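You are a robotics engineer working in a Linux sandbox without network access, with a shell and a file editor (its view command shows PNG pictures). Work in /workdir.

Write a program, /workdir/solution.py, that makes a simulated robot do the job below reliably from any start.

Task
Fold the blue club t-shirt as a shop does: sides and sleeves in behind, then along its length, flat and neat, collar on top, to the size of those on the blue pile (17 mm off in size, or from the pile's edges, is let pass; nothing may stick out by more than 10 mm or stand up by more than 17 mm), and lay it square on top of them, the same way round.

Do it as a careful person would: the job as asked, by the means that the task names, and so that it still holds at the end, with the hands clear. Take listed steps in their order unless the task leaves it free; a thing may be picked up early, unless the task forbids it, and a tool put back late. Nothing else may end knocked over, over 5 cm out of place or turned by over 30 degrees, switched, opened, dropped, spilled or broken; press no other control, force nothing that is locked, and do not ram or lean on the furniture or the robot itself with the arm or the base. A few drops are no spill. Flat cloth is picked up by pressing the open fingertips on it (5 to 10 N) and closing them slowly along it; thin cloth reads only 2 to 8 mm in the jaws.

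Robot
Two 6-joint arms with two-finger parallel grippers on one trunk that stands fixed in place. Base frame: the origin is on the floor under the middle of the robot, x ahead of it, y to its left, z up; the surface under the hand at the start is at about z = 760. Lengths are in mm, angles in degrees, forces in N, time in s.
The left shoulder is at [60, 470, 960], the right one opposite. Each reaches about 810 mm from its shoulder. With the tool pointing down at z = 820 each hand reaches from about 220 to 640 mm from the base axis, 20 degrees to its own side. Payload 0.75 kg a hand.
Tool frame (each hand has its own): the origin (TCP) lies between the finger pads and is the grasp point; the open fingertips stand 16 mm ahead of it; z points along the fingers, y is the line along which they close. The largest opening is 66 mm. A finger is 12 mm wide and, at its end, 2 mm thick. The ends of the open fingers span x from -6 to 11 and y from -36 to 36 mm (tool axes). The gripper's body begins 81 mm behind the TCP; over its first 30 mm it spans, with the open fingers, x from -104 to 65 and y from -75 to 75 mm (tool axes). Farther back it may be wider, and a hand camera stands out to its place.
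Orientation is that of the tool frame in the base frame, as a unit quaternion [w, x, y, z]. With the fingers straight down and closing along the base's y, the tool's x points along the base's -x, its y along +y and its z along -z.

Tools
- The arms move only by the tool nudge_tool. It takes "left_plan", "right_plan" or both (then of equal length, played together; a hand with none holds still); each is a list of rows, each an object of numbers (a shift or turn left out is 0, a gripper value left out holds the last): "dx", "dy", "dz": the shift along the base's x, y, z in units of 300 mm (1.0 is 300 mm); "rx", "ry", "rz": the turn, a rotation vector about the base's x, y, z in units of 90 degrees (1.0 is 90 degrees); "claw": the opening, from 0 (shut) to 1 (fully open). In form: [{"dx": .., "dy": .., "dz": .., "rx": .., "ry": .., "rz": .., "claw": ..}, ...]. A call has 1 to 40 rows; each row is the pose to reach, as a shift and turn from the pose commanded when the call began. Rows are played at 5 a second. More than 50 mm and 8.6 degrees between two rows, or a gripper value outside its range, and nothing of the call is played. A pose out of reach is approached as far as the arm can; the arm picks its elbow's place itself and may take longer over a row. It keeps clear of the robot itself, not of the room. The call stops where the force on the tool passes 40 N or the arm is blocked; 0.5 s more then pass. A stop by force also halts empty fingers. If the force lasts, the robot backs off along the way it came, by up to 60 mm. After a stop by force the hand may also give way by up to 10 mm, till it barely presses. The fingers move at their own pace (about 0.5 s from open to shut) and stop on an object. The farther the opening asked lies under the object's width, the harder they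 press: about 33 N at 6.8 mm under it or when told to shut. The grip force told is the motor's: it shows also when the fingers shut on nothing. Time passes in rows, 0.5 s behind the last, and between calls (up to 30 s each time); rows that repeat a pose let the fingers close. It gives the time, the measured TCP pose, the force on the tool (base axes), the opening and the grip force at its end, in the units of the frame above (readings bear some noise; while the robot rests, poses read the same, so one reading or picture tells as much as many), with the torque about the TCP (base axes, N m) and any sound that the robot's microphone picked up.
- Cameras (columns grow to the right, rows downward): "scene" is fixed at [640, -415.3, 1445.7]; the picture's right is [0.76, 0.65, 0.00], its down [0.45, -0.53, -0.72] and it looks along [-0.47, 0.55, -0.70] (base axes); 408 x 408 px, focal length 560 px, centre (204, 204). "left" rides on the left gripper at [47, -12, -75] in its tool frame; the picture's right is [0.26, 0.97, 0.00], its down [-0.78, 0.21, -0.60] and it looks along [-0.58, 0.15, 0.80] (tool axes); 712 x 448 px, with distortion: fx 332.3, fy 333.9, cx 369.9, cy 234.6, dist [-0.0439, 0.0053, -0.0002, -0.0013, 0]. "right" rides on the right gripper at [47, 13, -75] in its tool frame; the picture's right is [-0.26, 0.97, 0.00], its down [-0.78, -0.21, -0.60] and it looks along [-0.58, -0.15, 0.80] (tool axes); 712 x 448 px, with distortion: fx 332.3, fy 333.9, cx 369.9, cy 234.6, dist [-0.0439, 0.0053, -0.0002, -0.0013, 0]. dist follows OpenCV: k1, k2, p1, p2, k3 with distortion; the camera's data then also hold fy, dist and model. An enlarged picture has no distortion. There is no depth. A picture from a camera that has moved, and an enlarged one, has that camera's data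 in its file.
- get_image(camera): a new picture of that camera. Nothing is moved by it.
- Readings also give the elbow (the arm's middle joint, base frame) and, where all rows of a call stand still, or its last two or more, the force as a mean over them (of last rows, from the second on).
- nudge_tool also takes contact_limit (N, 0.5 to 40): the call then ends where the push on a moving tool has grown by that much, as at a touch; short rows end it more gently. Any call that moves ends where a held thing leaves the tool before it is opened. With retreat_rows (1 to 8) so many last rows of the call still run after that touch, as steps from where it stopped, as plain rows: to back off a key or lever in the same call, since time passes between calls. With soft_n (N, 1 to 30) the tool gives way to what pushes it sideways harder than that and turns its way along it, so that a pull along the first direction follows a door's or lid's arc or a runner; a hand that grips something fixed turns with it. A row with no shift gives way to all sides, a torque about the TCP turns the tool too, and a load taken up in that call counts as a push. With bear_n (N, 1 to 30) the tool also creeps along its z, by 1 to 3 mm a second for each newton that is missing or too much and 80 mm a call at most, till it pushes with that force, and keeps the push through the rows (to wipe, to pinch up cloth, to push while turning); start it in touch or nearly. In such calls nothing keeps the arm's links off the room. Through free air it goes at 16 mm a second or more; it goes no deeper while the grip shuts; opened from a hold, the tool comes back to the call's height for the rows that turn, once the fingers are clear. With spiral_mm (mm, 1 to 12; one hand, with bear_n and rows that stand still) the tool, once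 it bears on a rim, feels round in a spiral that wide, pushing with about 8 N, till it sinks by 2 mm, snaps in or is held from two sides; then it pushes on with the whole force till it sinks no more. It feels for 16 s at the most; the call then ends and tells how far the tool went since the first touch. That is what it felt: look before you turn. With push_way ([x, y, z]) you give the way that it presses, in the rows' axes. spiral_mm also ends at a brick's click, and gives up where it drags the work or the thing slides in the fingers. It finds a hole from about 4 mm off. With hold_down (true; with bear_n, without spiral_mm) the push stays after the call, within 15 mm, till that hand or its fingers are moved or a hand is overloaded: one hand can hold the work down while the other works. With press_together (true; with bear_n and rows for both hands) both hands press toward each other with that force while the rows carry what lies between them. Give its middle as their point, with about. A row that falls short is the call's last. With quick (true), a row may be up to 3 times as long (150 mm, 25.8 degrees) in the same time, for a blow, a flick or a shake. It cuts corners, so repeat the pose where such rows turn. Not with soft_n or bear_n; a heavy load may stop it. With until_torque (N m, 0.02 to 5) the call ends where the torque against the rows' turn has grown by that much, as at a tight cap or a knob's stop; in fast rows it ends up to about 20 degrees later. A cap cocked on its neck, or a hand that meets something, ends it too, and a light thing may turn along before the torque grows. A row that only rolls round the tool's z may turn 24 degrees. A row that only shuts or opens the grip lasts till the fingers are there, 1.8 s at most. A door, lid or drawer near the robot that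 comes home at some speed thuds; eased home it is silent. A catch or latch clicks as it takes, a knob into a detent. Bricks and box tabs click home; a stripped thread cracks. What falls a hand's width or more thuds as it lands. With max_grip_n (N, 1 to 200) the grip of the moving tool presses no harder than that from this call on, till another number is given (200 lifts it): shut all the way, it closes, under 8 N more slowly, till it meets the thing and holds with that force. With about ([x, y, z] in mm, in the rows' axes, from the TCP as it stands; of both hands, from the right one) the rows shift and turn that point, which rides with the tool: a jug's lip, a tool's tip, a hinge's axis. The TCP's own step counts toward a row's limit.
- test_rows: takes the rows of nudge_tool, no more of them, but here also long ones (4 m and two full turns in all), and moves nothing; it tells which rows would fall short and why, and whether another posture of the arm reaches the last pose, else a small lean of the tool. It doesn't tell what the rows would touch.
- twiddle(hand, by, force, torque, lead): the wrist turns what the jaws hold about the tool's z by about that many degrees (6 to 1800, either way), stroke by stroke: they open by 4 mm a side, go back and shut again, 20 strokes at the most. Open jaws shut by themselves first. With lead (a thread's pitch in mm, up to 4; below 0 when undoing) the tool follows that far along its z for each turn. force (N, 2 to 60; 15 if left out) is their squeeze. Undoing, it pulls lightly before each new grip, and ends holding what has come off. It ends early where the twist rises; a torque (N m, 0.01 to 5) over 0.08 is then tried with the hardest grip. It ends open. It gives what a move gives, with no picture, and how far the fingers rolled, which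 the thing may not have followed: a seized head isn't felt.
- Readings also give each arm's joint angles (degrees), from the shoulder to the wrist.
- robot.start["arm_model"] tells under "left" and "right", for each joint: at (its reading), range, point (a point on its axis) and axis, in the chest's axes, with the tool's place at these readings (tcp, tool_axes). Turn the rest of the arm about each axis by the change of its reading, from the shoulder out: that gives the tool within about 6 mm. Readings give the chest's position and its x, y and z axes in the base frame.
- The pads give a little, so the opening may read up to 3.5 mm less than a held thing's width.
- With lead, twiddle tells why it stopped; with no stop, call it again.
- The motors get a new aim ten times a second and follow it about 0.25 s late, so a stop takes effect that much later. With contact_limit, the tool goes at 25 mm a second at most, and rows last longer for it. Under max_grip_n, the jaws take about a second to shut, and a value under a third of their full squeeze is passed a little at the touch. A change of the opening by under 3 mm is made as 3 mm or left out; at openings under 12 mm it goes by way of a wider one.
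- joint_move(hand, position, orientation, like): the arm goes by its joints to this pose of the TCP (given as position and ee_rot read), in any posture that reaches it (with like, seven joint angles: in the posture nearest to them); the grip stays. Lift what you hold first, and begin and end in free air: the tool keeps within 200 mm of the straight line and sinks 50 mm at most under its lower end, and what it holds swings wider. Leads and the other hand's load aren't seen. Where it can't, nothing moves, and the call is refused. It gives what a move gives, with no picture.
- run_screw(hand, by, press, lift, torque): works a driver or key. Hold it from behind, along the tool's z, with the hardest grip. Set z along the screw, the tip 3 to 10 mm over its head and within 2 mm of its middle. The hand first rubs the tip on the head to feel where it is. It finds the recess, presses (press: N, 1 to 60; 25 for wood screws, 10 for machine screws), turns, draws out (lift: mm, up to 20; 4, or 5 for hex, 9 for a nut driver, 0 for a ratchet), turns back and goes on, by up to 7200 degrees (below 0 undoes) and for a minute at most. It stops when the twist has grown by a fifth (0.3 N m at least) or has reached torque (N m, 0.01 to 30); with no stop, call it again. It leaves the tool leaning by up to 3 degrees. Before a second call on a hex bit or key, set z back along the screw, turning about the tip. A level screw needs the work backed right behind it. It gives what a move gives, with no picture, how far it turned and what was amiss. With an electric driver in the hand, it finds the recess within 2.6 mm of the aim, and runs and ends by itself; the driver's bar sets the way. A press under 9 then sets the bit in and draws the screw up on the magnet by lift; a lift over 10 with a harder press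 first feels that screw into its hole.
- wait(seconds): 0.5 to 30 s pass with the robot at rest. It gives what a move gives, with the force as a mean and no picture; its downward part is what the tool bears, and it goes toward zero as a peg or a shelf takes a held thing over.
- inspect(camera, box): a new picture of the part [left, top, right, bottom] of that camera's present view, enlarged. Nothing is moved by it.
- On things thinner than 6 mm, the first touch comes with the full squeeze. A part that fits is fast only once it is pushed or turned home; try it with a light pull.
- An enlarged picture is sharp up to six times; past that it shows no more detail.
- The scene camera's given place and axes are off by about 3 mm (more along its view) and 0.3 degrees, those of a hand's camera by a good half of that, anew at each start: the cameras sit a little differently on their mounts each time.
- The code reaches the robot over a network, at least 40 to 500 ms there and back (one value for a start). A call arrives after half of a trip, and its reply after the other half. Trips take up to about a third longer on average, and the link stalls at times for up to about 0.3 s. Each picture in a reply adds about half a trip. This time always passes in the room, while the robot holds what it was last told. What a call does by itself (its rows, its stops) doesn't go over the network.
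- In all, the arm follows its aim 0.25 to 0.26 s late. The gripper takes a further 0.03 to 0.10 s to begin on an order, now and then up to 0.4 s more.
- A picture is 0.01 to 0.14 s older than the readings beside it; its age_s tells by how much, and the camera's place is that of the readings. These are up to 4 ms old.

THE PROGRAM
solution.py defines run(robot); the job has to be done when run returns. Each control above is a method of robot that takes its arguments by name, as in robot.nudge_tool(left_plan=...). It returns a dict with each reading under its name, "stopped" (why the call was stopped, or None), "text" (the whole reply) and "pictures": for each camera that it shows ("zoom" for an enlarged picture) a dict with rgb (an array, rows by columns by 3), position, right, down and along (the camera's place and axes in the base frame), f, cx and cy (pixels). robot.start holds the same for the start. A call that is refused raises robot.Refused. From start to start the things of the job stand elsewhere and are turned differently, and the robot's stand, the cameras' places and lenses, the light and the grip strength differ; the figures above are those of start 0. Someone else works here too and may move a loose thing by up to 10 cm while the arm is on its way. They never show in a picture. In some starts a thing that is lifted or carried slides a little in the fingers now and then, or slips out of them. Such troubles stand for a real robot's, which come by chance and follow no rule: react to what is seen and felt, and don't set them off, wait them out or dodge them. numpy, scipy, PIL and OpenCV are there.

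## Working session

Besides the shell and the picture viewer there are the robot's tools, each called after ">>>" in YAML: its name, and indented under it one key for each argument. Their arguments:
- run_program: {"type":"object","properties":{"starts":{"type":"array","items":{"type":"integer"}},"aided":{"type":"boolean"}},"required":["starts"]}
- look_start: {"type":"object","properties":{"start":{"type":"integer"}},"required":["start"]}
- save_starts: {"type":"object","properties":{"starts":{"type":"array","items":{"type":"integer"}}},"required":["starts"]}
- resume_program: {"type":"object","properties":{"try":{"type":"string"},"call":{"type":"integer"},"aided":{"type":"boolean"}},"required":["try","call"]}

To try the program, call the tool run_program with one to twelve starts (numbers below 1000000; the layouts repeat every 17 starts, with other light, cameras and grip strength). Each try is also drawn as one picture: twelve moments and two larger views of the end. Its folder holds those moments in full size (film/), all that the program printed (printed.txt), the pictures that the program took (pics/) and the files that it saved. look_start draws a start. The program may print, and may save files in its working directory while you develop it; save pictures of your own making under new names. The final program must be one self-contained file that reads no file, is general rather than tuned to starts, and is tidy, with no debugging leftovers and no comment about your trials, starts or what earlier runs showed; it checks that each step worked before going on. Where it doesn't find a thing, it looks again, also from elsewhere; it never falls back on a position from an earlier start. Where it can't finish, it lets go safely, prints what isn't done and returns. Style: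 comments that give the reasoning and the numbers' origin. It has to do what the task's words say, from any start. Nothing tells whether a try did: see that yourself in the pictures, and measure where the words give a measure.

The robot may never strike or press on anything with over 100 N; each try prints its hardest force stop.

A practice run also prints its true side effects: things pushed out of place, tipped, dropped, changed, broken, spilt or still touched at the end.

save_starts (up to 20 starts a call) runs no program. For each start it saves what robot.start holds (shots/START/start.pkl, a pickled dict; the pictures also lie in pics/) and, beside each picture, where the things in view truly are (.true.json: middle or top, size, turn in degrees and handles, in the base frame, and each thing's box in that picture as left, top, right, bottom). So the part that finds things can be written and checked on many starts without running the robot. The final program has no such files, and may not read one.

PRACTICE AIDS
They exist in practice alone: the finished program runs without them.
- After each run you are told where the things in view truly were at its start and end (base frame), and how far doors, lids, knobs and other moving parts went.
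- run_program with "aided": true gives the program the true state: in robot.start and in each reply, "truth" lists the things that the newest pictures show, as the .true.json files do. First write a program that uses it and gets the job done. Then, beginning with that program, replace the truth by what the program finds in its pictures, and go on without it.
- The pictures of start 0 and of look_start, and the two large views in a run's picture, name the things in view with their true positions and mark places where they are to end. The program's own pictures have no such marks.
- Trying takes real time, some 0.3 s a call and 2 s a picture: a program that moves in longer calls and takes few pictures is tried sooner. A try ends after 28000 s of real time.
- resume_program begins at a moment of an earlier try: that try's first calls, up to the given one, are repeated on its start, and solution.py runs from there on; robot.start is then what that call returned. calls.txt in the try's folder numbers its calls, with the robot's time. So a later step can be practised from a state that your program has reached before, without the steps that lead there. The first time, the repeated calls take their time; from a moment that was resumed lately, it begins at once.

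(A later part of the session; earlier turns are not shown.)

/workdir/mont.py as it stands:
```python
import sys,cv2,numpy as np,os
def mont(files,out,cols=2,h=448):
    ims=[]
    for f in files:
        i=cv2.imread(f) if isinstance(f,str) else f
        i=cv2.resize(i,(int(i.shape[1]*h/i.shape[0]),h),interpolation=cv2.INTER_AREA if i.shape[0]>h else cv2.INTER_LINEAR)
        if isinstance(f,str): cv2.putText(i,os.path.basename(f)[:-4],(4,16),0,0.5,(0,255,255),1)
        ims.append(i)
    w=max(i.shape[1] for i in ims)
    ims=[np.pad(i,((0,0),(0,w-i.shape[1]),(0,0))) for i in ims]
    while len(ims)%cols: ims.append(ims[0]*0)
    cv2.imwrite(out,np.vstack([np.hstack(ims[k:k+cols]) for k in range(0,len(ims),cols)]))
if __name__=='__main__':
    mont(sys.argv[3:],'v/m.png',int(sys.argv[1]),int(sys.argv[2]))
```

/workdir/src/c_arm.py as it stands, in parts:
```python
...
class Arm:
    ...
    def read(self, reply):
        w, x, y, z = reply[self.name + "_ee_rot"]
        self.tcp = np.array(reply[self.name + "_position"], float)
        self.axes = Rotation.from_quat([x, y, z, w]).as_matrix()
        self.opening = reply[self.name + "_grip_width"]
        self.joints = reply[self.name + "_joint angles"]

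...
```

View /workdir/v/m.png

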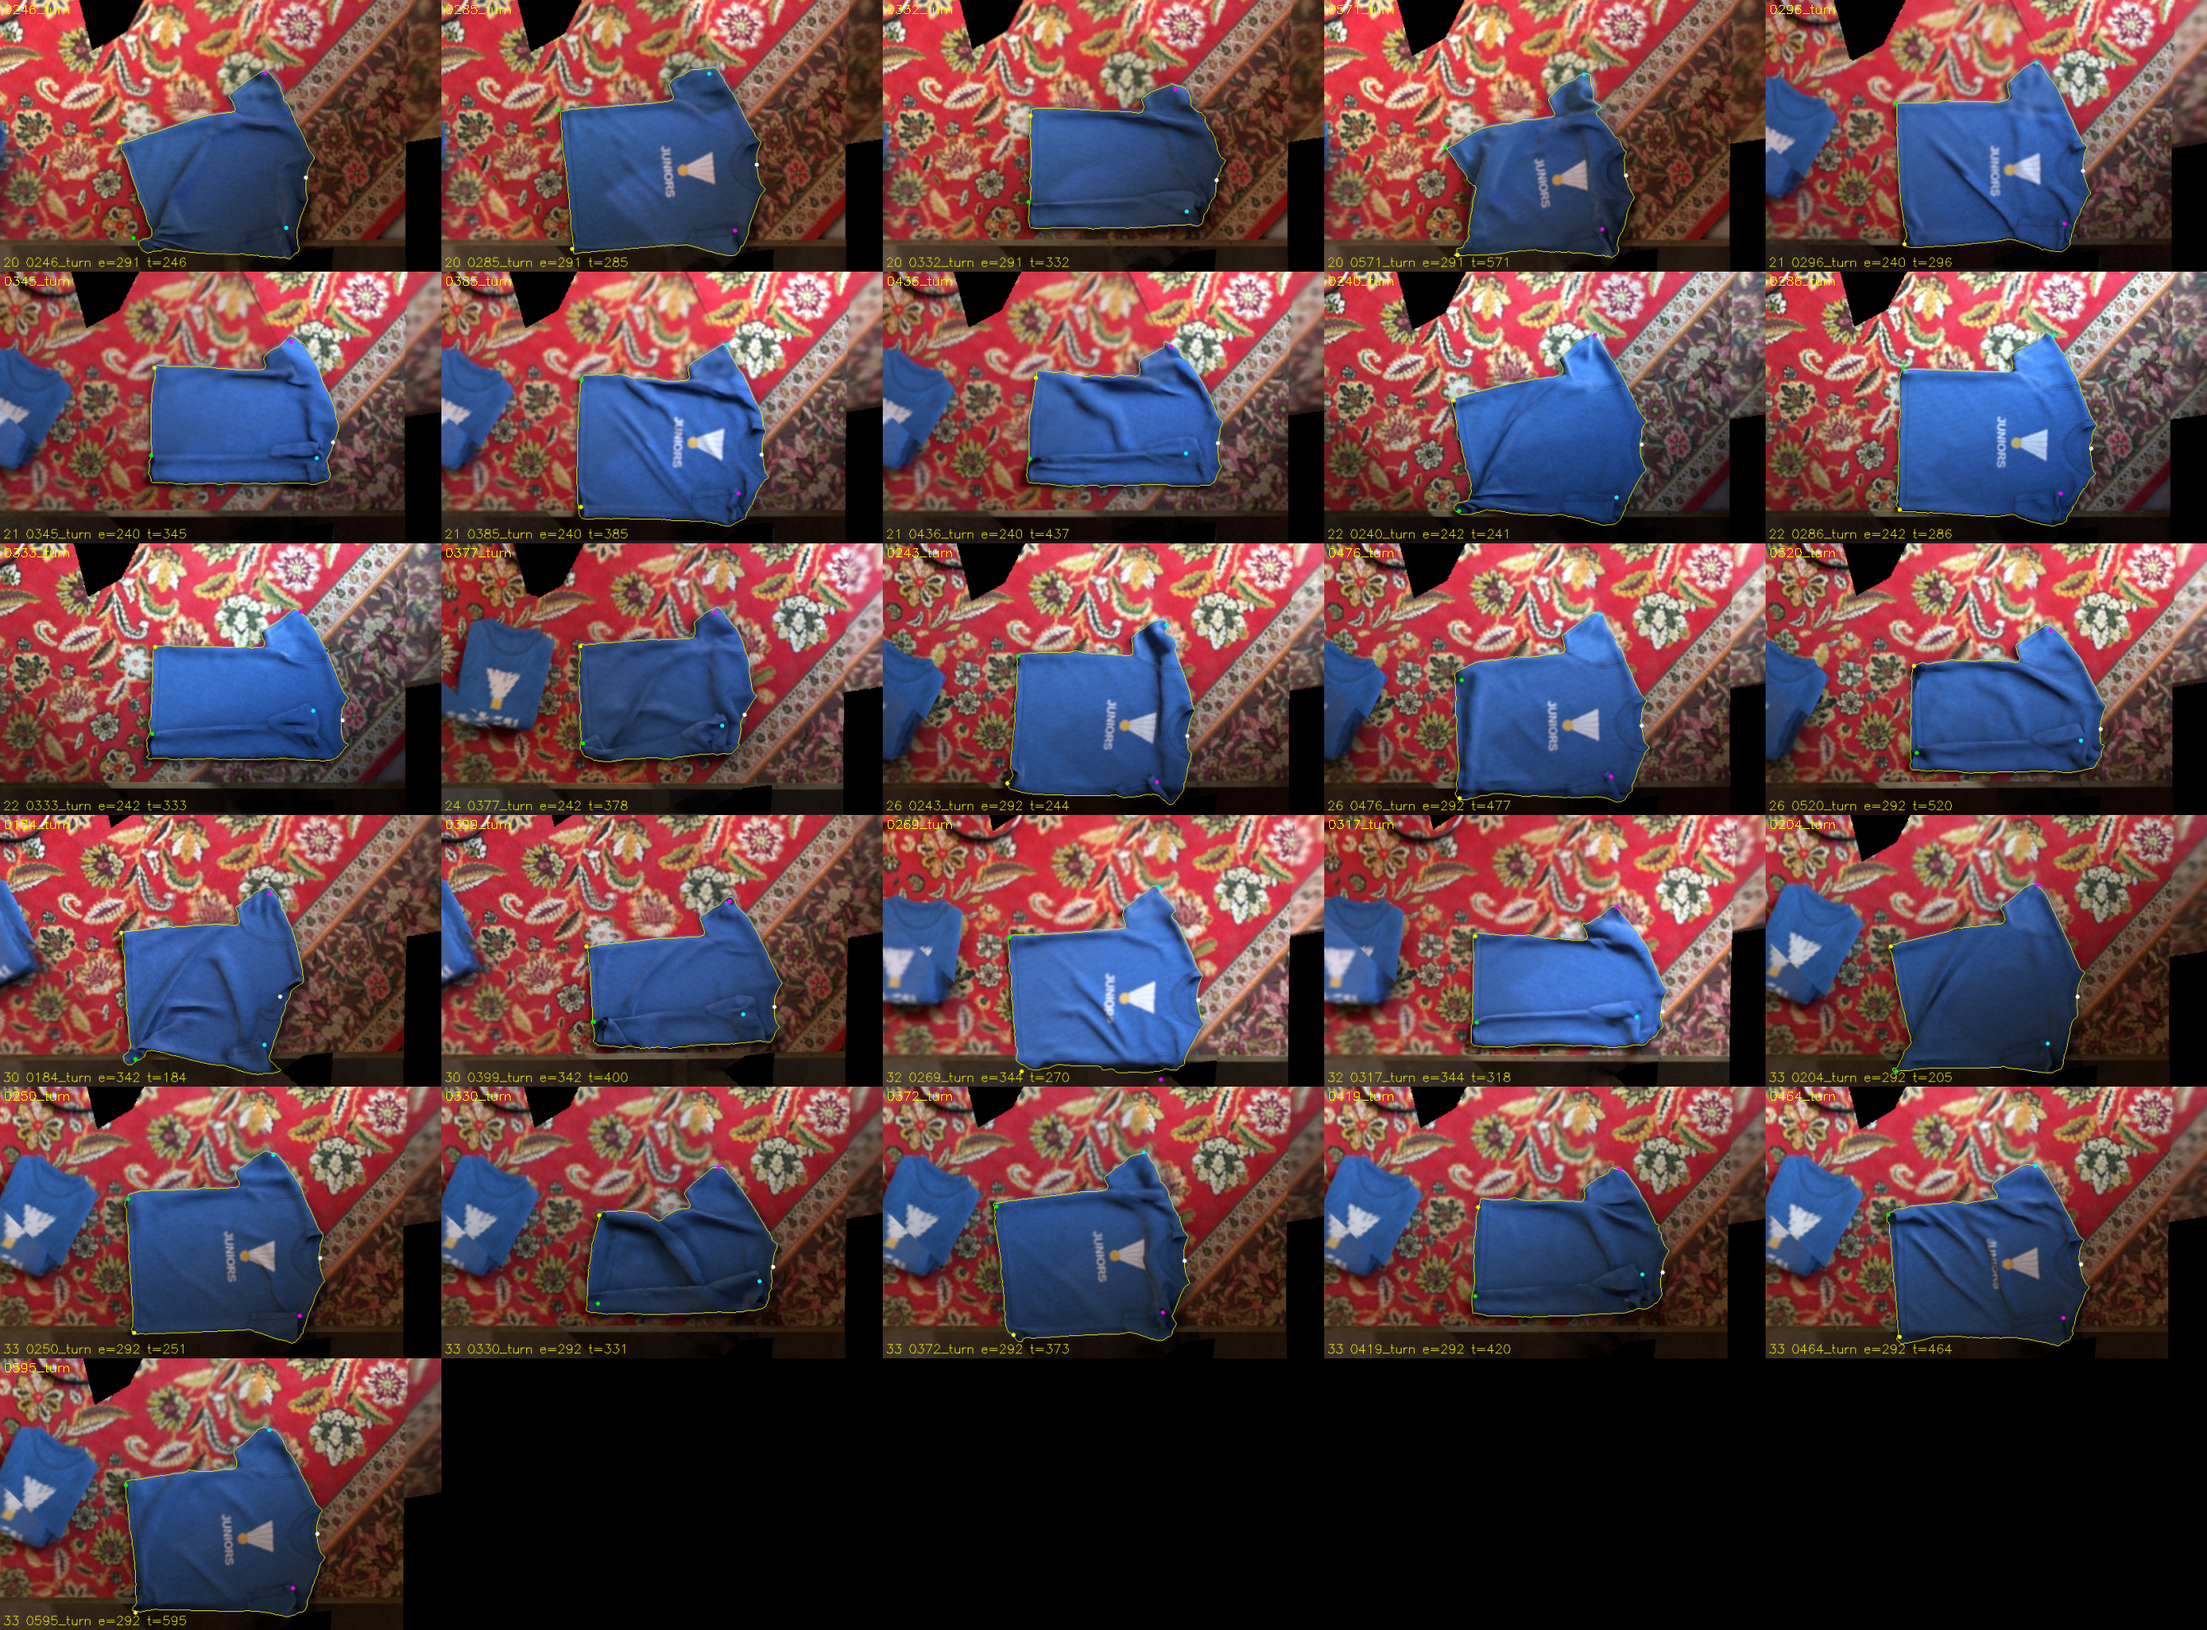

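```bash
cd /workdir && grep -v '^   #' runs/048_start29/log.txt | sed -n '/0205_strip truth/,/0387_trouble/p' | cut -c1-250; echo; grep -h 'DBG packet' runs/048_start*/log.txt | cut -c1-260; echo; for s in 17 19 21 22 23 26 30; do echo == $s; grep -h 'DBG loaded\|DBG pushed\|^home pile' runs/048_start$s/log.txt | cut -c1-200; done
```

```text
0205_strip truth [[377.0, 0.0, 770.0], [407.0, 8.0, 781.0], [379.0, -312.0, 798.0], [407.0, -352.0, 771.0], [427.0, -404.0, 762.0]] top 803.0 open 0.46
state 0205_strip after call 80
DBG strip [383.4   7. ] 274 widths [148.5 160.5 174.  172.5 171.  169.5 165. ] hem [-2.5  0.   2.  -2.  -4. ] collar [387.  398.5 403.  413.  413.5 412.  414.5 417.  424.  431.5 421. ]
DBG pinch {'left': (array([ 3.4,  0.5, 18.4]), 0.0, -171, 28), 'right': (array([ 1.3, -0.2,  2.6]), 3.9, 9, 12)}
DBG strip [383.8   8.4] 274 widths [151.5 163.  174.5 173.5 175.5 170.5 165. ] hem [-1.   1.5  2.  -2.  -4.5] collar [387.5 400.  404.5 413.  414.  412.  414.5 418.5 424.  433.  422. ]
DBG pinch {'left': (array([-1. ,  4.9, 30.2]), 0.0, -171, 32), 'right': (array([4.3, 0.3, 2.7]), 3.6, 9, 16)}
DBG strip [384.2  11.2] 274 widths [156.  165.  176.5 174.  172.5 171.  166.5] hem [ 0.5  2.   0.  -3.5 -3. ] collar [389.  401.5 405.5 415.5 415.  413.  415.5 420.  425.5 434.5 423. ]
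DBG pinch {'left': (array([-1.3,  6.9, 32.5]), 0.0, -171, 32), 'right': (array([ 4.3, -0.7,  2.4]), 3.4, 9, 16)}
fold hem: the fingers got no hold of the cloth
TROUBLE t=277 Trouble('the fingers got no hold of the cloth')
DBG pile score 0.79
DBG pile [484.8 258.   18.9] [(array([488., 257.]), 18.0, 0, 791.0), (array([497., 267.]), 16.0, 0, 770.0)]
0298_trouble truth [[373.0, 4.0, 769.0], [415.0, 20.0, 775.0], [377.0, -301.0, 794.0], [408.0, -347.0, 771.0], [429.0, -401.0, 762.0]] top 801.0 open 0.48
DBG strip [384.3  13.6] 274 widths [163.5 168.  178.5 175.5 174.  171.  165.5] hem [ 1.5  2.   1.  -3.  -2. ] collar [389.  404.  408.  416.5 416.  414.  416.5 419.5 425.5 435.  423.5]
DBG pinch {'left': (array([-1.3, -1.1, 22.4]), 0.0, -176, 28), 'right': (array([ 3.6, -0.4,  2.5]), 3.5, 14, 16)}
DBG strip [385.6  13.4] 274 widths [164.5 169.5 178.5 177.  174.  172.  165. ] hem [ 0.   2.  -0.5 -5.5 -2.5] collar [389.  403.  408.  416.5 416.  414.  416.5 419.  423.5 432.5 423. ]
DBG pinch {'left': (array([-0. , -2.5, 21.4]), 0.0, -171, 28), 'right': (array([ 1.6, -1.3,  2.9]), 3.4, 9, 20)}
DBG strip [386.6  13.9] 274 widths [166.5 171.  180.  176.5 174.  172.5 166.5] hem [ 2.   2.5  0.  -5.5 -3.5] collar [389.5 403.  408.5 417.  416.5 414.5 416.5 419.  423.  432.  424. ]
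DBG pinch {'left': (array([-1.8,  1.9, 21.7]), 0.0, -171, 28), 'right': (array([ 4.7, -0.8,  2.9]), 3.6, 9, 20)}
fold hem: the fingers got no hold of the cloth
TROUBLE t=368 Trouble('the fingers got no hold of the cloth')
DBG pile score 0.79
DBG pile [484.6 257.8  19.1] [(array([488., 257.]), 18.0, 0, 791.0), (array([497., 267.]), 16.0, 0, 770.0)]
0387_trouble truth [[379.0, 11.0, 769.0], [428.0, 29.0, 776.0], [378.0, -289.0, 793.0], [410.0, -338.0, 772.0], [433.0, -394.0, 762.0]] top 801.0 open 0.49

DBG packet [ 388.5 -129.4] -90 width [179.5 181.  182.5 184.  181.  180.5] fold [-101.  -104.5 -106.  -106.  -106. ] collar [114.5 109.5 106.5 106.5 105.  105.  103.5 104.  103.5 103.5 105.  100.5  94.5]
DBG packet [ 388.2 -129.1] -90 width [180.5 181.  182.5 184.  181.  179.5] fold [-102.5 -104.  -105.5 -107.  -106. ] collar [114.5 110.  107.  107.  105.5 105.5 104.  104.  103.5 102.5 104.  101.   95. ]
DBG packet [ 375.6 -141.8] -87 width [172.5 170.5 174.  173.5 170.5 166. ] fold [-108.  -114.  -111.  -107.5 -100.5] collar [101.5 111.  110.5 108.  105.5 106.  106.5 107.  107.5 109.5 111.5 116.  116.5]
DBG packet [ 375.9 -141.6] -87 width [173.5 172.5 175.5 173.  170.5 166.5] fold [-108.  -114.  -111.5 -110.  -101.5] collar [102.  112.  110.5 108.  105.5 104.5 106.5 107.  107.5 109.5 112.  117.  116. ]
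DBG packet [ 370.1 -149. ] -93 width [181.5 184.  180.  182.5 183.5 178.5] fold [ -99.5 -106.  -107.5 -108.  -107. ] collar [108.  115.5 114.  111.5 108.  106.  103.5 104.5 105.5 105.  107.5 113.5 107. ]
DBG packet [ 370.2 -148.4] -94 width [181.5 185.  179.5 182.5 185.  180. ] fold [-105.  -107.  -108.5 -106.  -105. ] collar [108.5 116.  115.  112.  108.5 106.5 104.5 105.  106.  105.5 108.  114.  108. ]
DBG packet [ 360.1 -139.5] -91 width [157.  159.  163.  167.5 167.5 166. ] fold [-116.  -117.  -105.5 -112.  -107.5] collar [109.  118.5 116.  112.  107.5 107.  105.5 107.  108.  111.  112.  117.5 116. ]
DBG packet [ 360.1 -139.1] -91 width [155.5 159.  163.  169.  169.  166. ] fold [-114.  -116.5 -105.  -113.5 -107. ] collar [109.  119.  116.5 112.5 109.5 107.5 106.  105.5 109.5 111.  112.5 116.5 116. ]
DBG packet [ 378.1 -137.7] -83 width [183.  184.  179.5 184.  170.  176.5] fold [-107.5 -107.  -112.  -104.  -103. ] collar [103.5 108.  115.5 119.5 113.  110.  108.  106.5 104.5 101.5 101.  103.5 109.5]
DBG packet [ 378.  -137.6] -83 width [183.  182.5 180.5 184.  172.  176. ] fold [-107.  -111.  -106.5 -104.  -103. ] collar [104.  107.5 115.5 119.5 113.5 110.  108.  105.  104.5 101.5 101.  103.  109.5]
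DBG packet [ 414.6 -135.6] -88 width [187.  185.5 181.  181.  180.  180. ] fold [-109.5 -108.5 -106.  -108.  -104.5] collar [102.5 111.  118.5 116.  112.  109.  109.5 108.5 110.  110.5 112.  111.  116. ]
DBG packet [ 414.4 -134.9] -88 width [188.  185.5 182.5 179.5 179.5 179.5] fold [-108.5 -109.5 -107.  -113.5 -103.5] collar [103.  110.5 119.5 117.  112.5 110.  110.  109.  111.  111.  110.  111.5 116.5]
DBG packet [ 447.4 -107. ] -86 width [181.5 178.5 172.  169.5 166.5 163.5] fold [-109.5 -107.5 -104.5 -102.5 -100.5] collar [102.5 103.5  99.5 103.  102.5 101.5 101.  101.5 103.5 106.  109.5 114.5 109. ]
DBG packet [ 447.3 -105.5] -86 width [181.5 178.5 172.  169.5 168.  161.5] fold [-110.  -109.  -103.  -104.   -99.5] collar [104.  106.5 102.5 104.  104.  104.5 102.  103.  105.  107.  110.5 116.  111. ]
DBG packet [ 449.6 -110.6] -90 width [196.  199.  199.  199.  191.5 169. ] fold [ -95.  -100.5 -108.5 -105.  -104.5] collar [ 99.5 101.   98.   89.5  89.5  89.5  91.   95.  102.  100.  107.  112.5 116.5]
DBG packet [ 448.1 -107.6] -93 width [198.  199.  200.5 199.  192.  178.5] fold [ -89.   -98.  -106.5 -103.5 -100.5] collar [ 96.5  99.5 102.  100.5  93.5  91.5  92.5  95.   99.  104.  104.  109.  114. ]
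DBG packet [ 448.4 -107.1] -92 width [199.5 200.5 201.  200.5 193.  180. ] fold [ -88.   -96.  -105.  -103.   -98.5] collar [ 97.   99.5 101.  100.   92.5  92.   93.   95.5  98.5 103.5 104.  109.  114.5]

== 17
DBG pushed 180.0 140.0 0.0 [428.9 215.3   1.2] done 1.0
DBG pushed 0.0 50.0 9.0 [459.7 203.2  14.1] done 1.0
DBG pushed 0.0 120.0 -14.399999999999999 [571.5 220.2   0.9] done 1.0
home pile [(array([570., 211.]), 4.0, 0, 791.0), (array([574., 220.]), -1.0, 0, 770.0)] seen [565.8 214.3   3.8] home [568.8 218.2   1.2]
== 19
DBG pushed 180.0 100.0 -24.0 [406.3 393.4   1.7] done 1.0
DBG pushed 270.0 230.0 0.0 [416.7 158.8   4.9] done 1.0
DBG pushed 90.0 220.0 0.0 [398.4 384.6   5.2] done 1.0
DBG pushed 0.0 100.0 18.0 [499.4 412.6  25.5] done 1.0
home pile [(array([497., 407.]), 26.0, 0, 791.0), (array([500., 406.]), 26.0, 0, 770.0)] seen [495.3 407.2  27.2] home [503.4 417.1  25.7]
== 21
DBG pushed 270.0 140.0 25.200000000000003 [426.7 158.4  -1.9] done 1.0
DBG pushed 90.0 140.0 -25.200000000000003 [455.3 296.9 -26.8] done 1.0
DBG loaded misfit 3.2
home pile [(array([454., 296.]), -23.0, 0, 791.0), (array([461., 297.]), -25.0, 0, 770.0)] seen [455.3 296.9 -23.8] home [461.8 294.  -27.1]
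== 22
DBG pushed 180.0 50.0 -6.0 [440.6 455.9  -1.9] done 1.0
DBG pushed 270.0 290.0 0.0 [431.6 160.    0.2] done 1.0
DBG pushed 90.0 290.0 0.0 [438.4 456.3  -1.5] done 1.0
DBG loaded misfit 3.4
DBG pushed 0.0 30.0 5.3999999999999995 [486.2 450.5   3.9] done 1.0
DBG loaded misfit 3.3
home pile [(array([486., 444.]), 3.0, 0, 791.0), (array([490., 445.]), 3.0, 0, 770.0)] seen [492.  453.9   3.9] home [490.6 456.9   4.1]
== 23
DBG pushed 270.0 180.0 0.0 [423.4 181.4  -1.7] done 1.0
DBG pushed 90.0 170.0 0.0 [432.  365.2  -1.2] done 1.0
DBG loaded misfit 2.5
home pile [(array([441., 364.]), 2.0, 0, 791.0), (array([451., 366.]), 1.0, 0, 770.0)] seen [447.1 370.9   1.8] home [428.6 361.4  -1.7]
== 26
DBG pushed 270.0 180.0 21.599999999999998 [433.5 135.   -1.9] done 1.0
DBG pushed 90.0 180.0 -21.599999999999998 [469.6 312.6 -24.4] done 1.0
DBG loaded misfit 4.0
home pile [(array([472., 309.]), -24.0, 0, 791.0), (array([480., 307.]), -24.0, 0, 770.0)] seen [476.5 306.1 -21.4] home [472.9 310.6 -23.5]
== 30
DBG pushed 180.0 120.0 -28.799999999999997 [471.6 329.9  -2.2] done 1.0
DBG pushed 270.0 140.0 -25.200000000000003 [481.4 142.5  -5. ] done 1.0
DBG pushed 0.0 90.0 -21.599999999999998 [582.  117.  -30.3] done 1.0
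DBG loaded misfit 3.7
DBG pushed 90.0 230.0 55.199999999999996 [589.3 352.4  24.9] done 1.0
DBG loaded misfit 6.5
DBG loaded misfit 5.8
DBG pushed 90.0 90.0 0.0 [546.  330.1  36.9] done 1.0
DBG loaded misfit 6.6
DBG loaded misfit 6.0
DBG pushed 90.0 110.0 -19.799999999999997 [479.6 318.8  11.1] done 1.0
DBG loaded misfit 7.0
DBG loaded misfit 6.2
DBG loaded misfit 6.8
DBG loaded misfit 7.1
DBG loaded misfit 6.2
DBG loaded misfit 6.8
```

```bash
cd /workdir && sed -n '/0205_strip truth/,/0298_trouble/p' runs/048_start29/log.txt | cut -c1-330 | head -32; ls runs/048_start29/pics | sed -n 60,90p
```

```text
0205_strip truth [[377.0, 0.0, 770.0], [407.0, 8.0, 781.0], [379.0, -312.0, 798.0], [407.0, -352.0, 771.0], [427.0, -404.0, 762.0]] top 803.0 open 0.46
state 0205_strip after call 80
DBG strip [383.4   7. ] 274 widths [148.5 160.5 174.  172.5 171.  169.5 165. ] hem [-2.5  0.   2.  -2.  -4. ] collar [387.  398.5 403.  413.  413.5 412.  414.5 417.  424.  431.5 421. ]
   #81 t=214.4 real=5 n=19  l:[316.1, -7.3, 849.1] w=65.7 F=[-4.3, 12.2, 1.3] r:[440.5, -1.6, 848.7] w=65.9 F=[-11.2, -15.1, 0.4] 
   #84 t=217.7 real=1 n=2  l:[317.4, -2.6, 804.0] w=33.7 F=[0.1, -2.7, 3.3] r:[440.6, 1.0, 806.9] w=33.7 F=[-3.3, -4.9, 1.6] 
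   #85 t=218.8 real=3 n=2  l:[320.3, -7.7, 793.8] w=33.7 F=[-3.5, 10.1, 3.7] r:[438.3, 2.3, 798.7] w=33.7 F=[-7.1, -11.0, 2.8] 
   #86 t=219.7 real=5 n=2  l:[321.0, -8.5, 793.6] w=33.7 F=[-2.5, 8.8, 4.1] r:[438.8, 2.0, 787.5] w=33.7 F=[-10.7, -15.3, 3.1] left hand out of reach, approached as far as the arm can: row 1 (row 1: the arm would meet the robot's body; short by 13.0 mm and 1.0 degrees) [72.0, 49.3, 0.0, 69.4, -34.2, 63.7, -82.4] [54.4, 59.4, 0.0
   #87 t=220.5 real=5 n=1  l:[321.1, -8.6, 793.6] w=33.7 F=[-3.2, 9.0, 4.6] r:[441.1, 2.8, 782.1] w=33.7 F=[-11.4, -15.9, 3.6] left hand out of reach, approached as far as the arm can: row 1 (row 1: the arm would meet the robot's body; short by 19.0 mm and 1.0 degrees) [72.0, 49.3, 0.0, 69.4, -34.2, 63.7, -82.4] [54.3, 60.5, 0.0
   #88 t=222.0 real=10 n=1  l:[321.3, -8.5, 793.4] w=0.0 F=[-3.2, 10.8, 5.2] r:[443.1, 2.3, 782.7] w=3.9 F=[-11.1, -14.1, 4.3] 
DBG pinch {'left': (array([ 3.4,  0.5, 18.4]), 0.0, -171, 28), 'right': (array([ 1.3, -0.2,  2.6]), 3.9, 9, 12)}
   #89 t=223.1 real=6 n=1  l:[321.5, -9.0, 793.3] w=34.0 F=[-1.7, 3.9, 4.0] r:[443.4, 2.8, 782.7] w=33.7 F=[-7.1, -8.6, 2.3] 
   #90 t=224.4 real=5 n=3  l:[322.3, -8.9, 877.6] w=34.0 F=[-0.8, 0.9, -4.3] r:[445.3, -1.6, 863.0] w=33.9 F=[-0.6, -0.6, -4.8] 
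   #91 t=229.1 real=3 n=19  l:[378.6, 189.5, 1202.9] w=64.0 F=[-1.0, 0.6, -5.5] r:[395.8, -440.9, 1224.4] w=65.5 F=[-0.5, 0.6, -5.7] 
DBG strip [383.8   8.4] 274 widths [151.5 163.  174.5 173.5 175.5 170.5 165. ] hem [-1.   1.5  2.  -2.  -4.5] collar [387.5 400.  404.5 413.  414.  412.  414.5 418.5 424.  433.  422. ]
   #94 t=238.6 real=5 n=18  l:[317.9, -5.6, 851.4] w=64.0 F=[-3.8, 12.7, 1.2] r:[438.1, 2.2, 851.1] w=65.5 F=[-10.3, -14.9, 0.0] 
   #97 t=241.8 real=1 n=2  l:[316.7, -3.0, 807.0] w=34.2 F=[1.2, -2.2, 4.0] r:[437.2, 1.4, 801.6] w=34.0 F=[0.6, 2.1, 2.7] left hand out of reach, approached as far as the arm can: row 2 (row 2: the arm would meet the robot's body; short by 8.0 mm and 0.0 degrees) [73.2, 46.4, 0.0, 73.6, -37.8, 62.9, -79.2] [55.3, 54.8, 0.0, 52.
   #98 t=242.7 real=2 n=2  l:[316.9, -3.3, 805.1] w=34.2 F=[-0.9, 2.4, 2.6] r:[436.2, -0.1, 795.4] w=34.0 F=[-10.2, -14.0, 1.9] left hand out of reach, approached as far as the arm can: row 1 (row 1: the arm would meet the robot's body; short by 7.0 mm and 1.0 degrees) [73.2, 46.6, 0.0, 73.6, -38.1, 62.7, -79.1] [55.3, 55.6, 0.0
   #99 t=243.8 real=1 n=1  l:[317.0, -3.4, 805.0] w=34.2 F=[-0.7, 1.7, 3.2] r:[440.2, 3.9, 796.4] w=34.0 F=[-7.0, -9.7, 1.3] left hand out of reach, approached as far as the arm can: row 1 (row 1: the arm would meet the robot's body; short by 11.0 mm and 0.0 degrees) [73.2, 46.6, 0.0, 73.6, -38.1, 62.7, -79.1] [55.2, 56.0, 0.0, 
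   #100 t=244.9 real=3 n=2  l:[317.0, -3.4, 805.0] w=34.2 F=[-1.5, 2.1, 4.7] r:[440.2, 3.0, 785.2] w=34.0 F=[-9.3, -14.3, 2.3] left hand out of reach, approached as far as the arm can: row 1 (row 1: the arm would meet the robot's body; short by 19.0 mm and 1.0 degrees) [73.2, 46.6, 0.0, 73.6, -38.1, 62.7, -79.1] [55.2, 57.3, 0.0
   #101 t=245.8 real=5 n=1  l:[317.0, -3.4, 804.9] w=34.2 F=[-1.9, 2.7, 3.7] r:[441.8, 4.9, 782.0] w=34.2 F=[-11.0, -14.9, 4.9] left hand out of reach, approached as far as the arm can: row 1 (row 1: the arm would meet the robot's body; short by 32.0 mm and 2.0 degrees) [73.2, 46.7, 0.0, 73.6, -38.1, 62.7, -79.1] [55.2, 58.3, 0.
   #102 t=246.8 real=7 n=1  l:[317.0, -3.4, 804.9] w=0.0 F=[-1.5, 3.7, 5.0] r:[445.5, 4.5, 782.6] w=3.6 F=[0.2, 1.1, 3.8] 
DBG pinch {'left': (array([-1. ,  4.9, 30.2]), 0.0, -171, 32), 'right': (array([4.3, 0.3, 2.7]), 3.6, 9, 16)}
   #103 t=247.9 real=7 n=1  l:[317.0, -3.5, 805.0] w=34.0 F=[-2.1, 4.5, 4.7] r:[444.5, 5.3, 782.3] w=33.5 F=[-3.6, -4.3, 3.4] 
   #104 t=249.2 real=6 n=3  l:[319.4, -1.2, 890.4] w=34.0 F=[-0.6, 0.6, -4.6] r:[446.2, 2.5, 864.5] w=33.6 F=[0.2, -0.4, -4.6] 
   #105 t=254.0 real=4 n=19  l:[377.9, 190.3, 1201.4] w=65.9 F=[-1.2, 0.5, -5.2] r:[395.0, -440.3, 1224.9] w=63.6 F=[0.7, 0.4, -4.6] 
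DBG strip [384.2  11.2] 274 widths [156.  165.  176.5 174.  172.5 171.  166.5] hem [ 0.5  2.   0.  -3.5 -3. ] collar [389.  401.5 405.5 415.5 415.  413.  415.5 420.  425.5 434.5 423. ]
   #108 t=262.7 real=5 n=18  l:[316.4, -1.5, 850.8] w=65.9 F=[-2.6, 11.7, 1.3] r:[438.9, 7.2, 852.2] w=63.6 F=[-10.4, -16.0, -0.2] 
   #111 t=265.8 real=1 n=2  l:[315.2, 0.3, 808.5] w=33.9 F=[-0.3, -1.0, 2.5] r:[442.2, 7.5, 804.7] w=34.2 F=[-4.5, -5.5, 2.7] left hand out of reach, approached as far as the arm can: row 2 (row 2: the arm would meet the robot's body; short by 11.0 mm and 0.0 degrees) [73.4, 45.6, 0.0, 75.1, -38.7, 62.4, -78.5] [55.2, 56.6, 0.0,
   #112 t=266.7 real=1 n=2  l:[315.3, 0.4, 808.3] w=33.9 F=[-0.6, -1.7, 2.1] r:[443.0, 8.2, 800.1] w=34.2 F=[-3.6, -4.7, 3.5] left hand out of reach, approached as far as the arm can: row 1 (row 1: the arm would meet the robot's body; short by 11.0 mm and 1.0 degrees) [73.4, 45.6, 0.0, 75.1, -38.7, 62.4, -78.5] [55.2, 57.0, 0.0,
   #113 t=267.6 real=1 n=1  l:[315.3, 0.6, 808.0] w=33.9 F=[-0.2, -1.7, 2.2] r:[442.2, 6.2, 794.3] w=34.2 F=[-10.1, -14.3, 1.3] left hand out of reach, approached as far as the arm can: row 1 (row 1: the arm would meet the robot's body; short by 17.0 mm and 1.0 degrees) [73.4, 45.6, 0.0, 75.2, -38.7, 62.4, -78.5] [55.2, 58.1, 0.
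   #114 t=268.7 real=3 n=2  l:[315.3, 1.0, 807.6] w=33.9 F=[-0.5, -0.9, 2.0] r:[443.1, 7.0, 782.6] w=34.2 F=[-11.0, -15.0, 3.5] left hand out of reach, approached as far as the arm can: row 1 (row 1: the arm would meet the robot's body; short by 22.0 mm and 1.0 degrees) [73.4, 45.6, 0.0, 75.2, -38.7, 62.4, -78.5] [55.2, 59.8, 0.
   #115 t=269.6 real=5 n=1  l:[315.3, 1.2, 807.4] w=33.9 F=[0.7, -1.8, 2.4] r:[444.5, 9.3, 781.8] w=34.3 F=[-11.7, -15.2, 6.4] left hand out of reach, approached as far as the arm can: row 1 (row 1: the arm would meet the robot's body; short by 37.0 mm and 2.0 degrees) [73.4, 45.6, 0.0, 75.2, -38.7, 62.4, -78.5] [55.2, 60.5, 0.0
106_right.png
116_left.json
116_left.png
117_right.json
117_right.png
119_left.json
119_left.png
120_right.json
120_right.png
131_left.json
131_left.png
132_right.json
132_right.png
135_left.json
135_left.png
136_right.json
136_right.png
147_left.json
147_left.png
148_right.json
148_right.png
154_left.json
154_left.png
156_left.json
156_left.png
159_left.json
159_left.png
160_right.json
160_right.png
162_left.json
162_left.png
```

```bash
cd /workdir && cat crop.py; for d in runs/048_start*; do grep -h -B1 'DBG half' $d/log.txt | grep -o 'state [0-9]*_turn' | sed "s|state |$d/|"; done
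```

```text
# crop.py NAME RUN x0 x1 y0 y1 scale starts... : fine top views, brightened
exec(open('off.py').read())
def fine(V,x0,x1,y0,y1,k=2.0,h=10):
    X,Y=np.meshgrid(np.arange(x1,x0,-1/k),np.arange(y1,y0,-1/k),indexing='ij'); P=np.dstack([X,Y,X*0+TABLE_Z+h]).astype(np.float32)
    tot=0; W=0
    for v in V:
        uv=np.ascontiguousarray(v.project(P),np.float32); c=cv2.remap(v.rgb,uv,None,cv2.INTER_CUBIC); s=cv2.remap(v.clear*255,uv,None,cv2.INTER_LINEAR)>250
        w=s/np.linalg.norm(P-v.place,axis=2)**40*1e100; tot=tot+c*w[...,None]; W=W+w
    im=tot/(W[...,None]+1e-300); b=im[...,2]>1.5*im[...,0]
    g=190/np.percentile(im[...,2][b],90) if b.sum()>100 else 1
    return np.ascontiguousarray(np.clip(im*g,0,255).astype(np.uint8)[...,::-1])
if __name__=='__main__':
    name,run=sys.argv[1:3]; dx0,dx1,y0,y1,k,cols=map(float,sys.argv[3:9]); ims=[]
    for s in sys.argv[9:]:
        fs=sorted(glob.glob(f'runs/{run}_start{s}/{name}.views'))
        if not fs: continue
        V,T,e=load(fs[-1]); x1=e['edge']+dx1; im=fine(V,e['edge']+dx0,x1,y0,y1,k)
        if T:
          for j,p in enumerate(corners(T)): cv2.circle(im,(int((y1-p[1])*k),int((x1-p[0])*k)),4,[(0,255,0),(0,255,255),(255,0,255),(255,255,0),(255,255,255)][j],-1)
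        cv2.putText(im,f'{s} {os.path.basename(fs[-1])[:-6]}',(4,18),0,0.6,(0,255,255),2); ims.append(im)
    mont(ims,'v/m.png',int(cols),ims[0].shape[0])
runs/048_start17/0185_turn
runs/048_start19/0262_turn
runs/048_start20/0332_turn
runs/048_start21/0345_turn
runs/048_start21/0436_turn
runs/048_start22/0333_turn
runs/048_start23/0177_turn
runs/048_start24/0377_turn
runs/048_start26/0520_turn
runs/048_start29/0177_turn
runs/048_start30/0399_turn
runs/048_start32/0317_turn
runs/048_start33/0330_turn
runs/048_start33/0419_turn
```

```bash
cd /workdir && python3 - <<'E'
s=open('crop.py').read()
s=s.replace("fs=sorted(glob.glob(f'runs/{run}_start{s}/{name}.views'))","s,_,tt=s.partition('@'); fs=sorted(glob.glob(f'runs/{run}_start{s}/{\"*\"+tt if tt else \"\"}{name}.views'))")
open('crop.py','w').write(s)
E
python3 crop.py '*_turn' 048 0 300 -450 30 1.1 4 17 19 20@332 21@345 21@436 22 23 26 29 30 32 33@419
```

```text
(no output)
```

View /workdir/v/m.png

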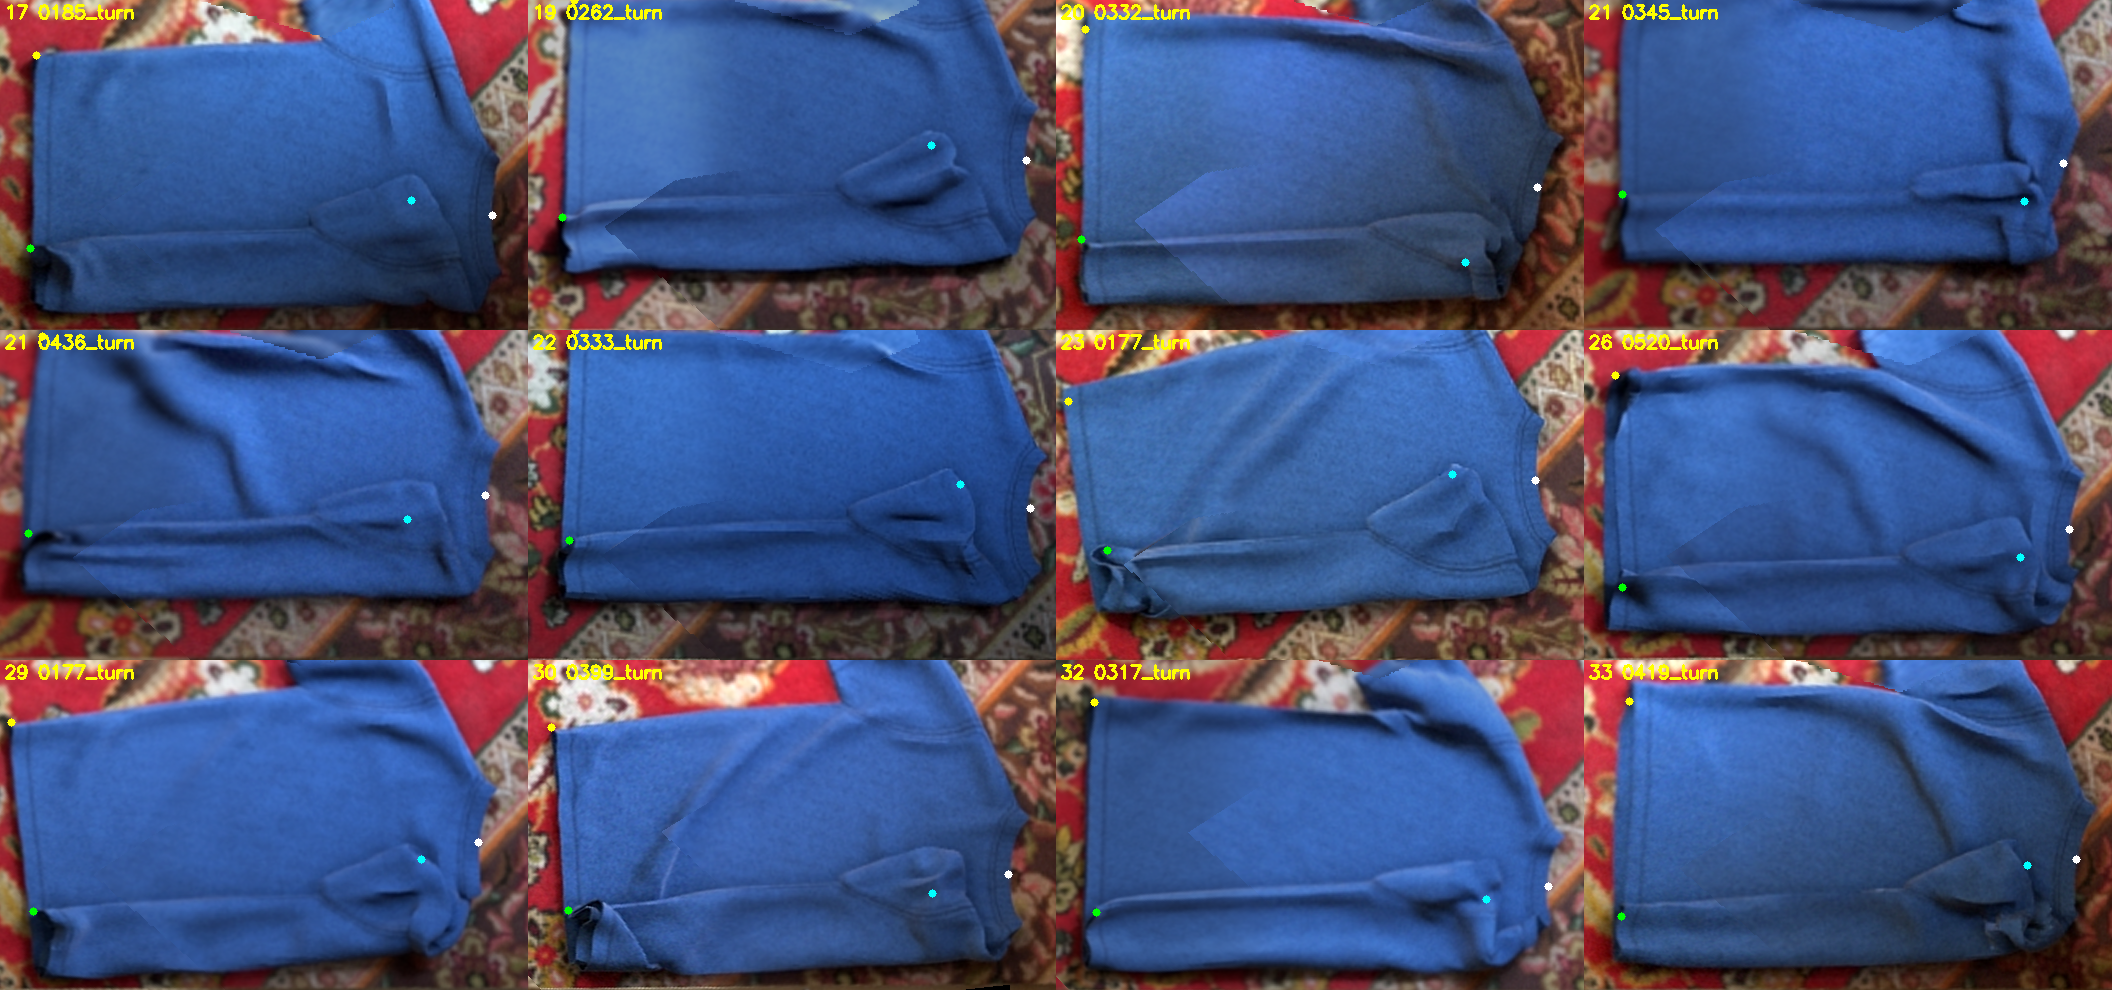

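```bash
cd /workdir && python3 crop.py '*_packet' 048 10 270 -290 10 1.6 4 17 19 21 22 23 26 30 32; cp v/m.png v/m1.png; python3 mont.py 4 480 $(for s in 17 19 21 22 23 26 30; do ls runs/048_start$s/z_*_hang.png | head -1; done) $(for s in 17 19 21 22 26; do ls runs/048_start$s/z_*_landed.png | head -1; done)
```

```text
(no output)
```

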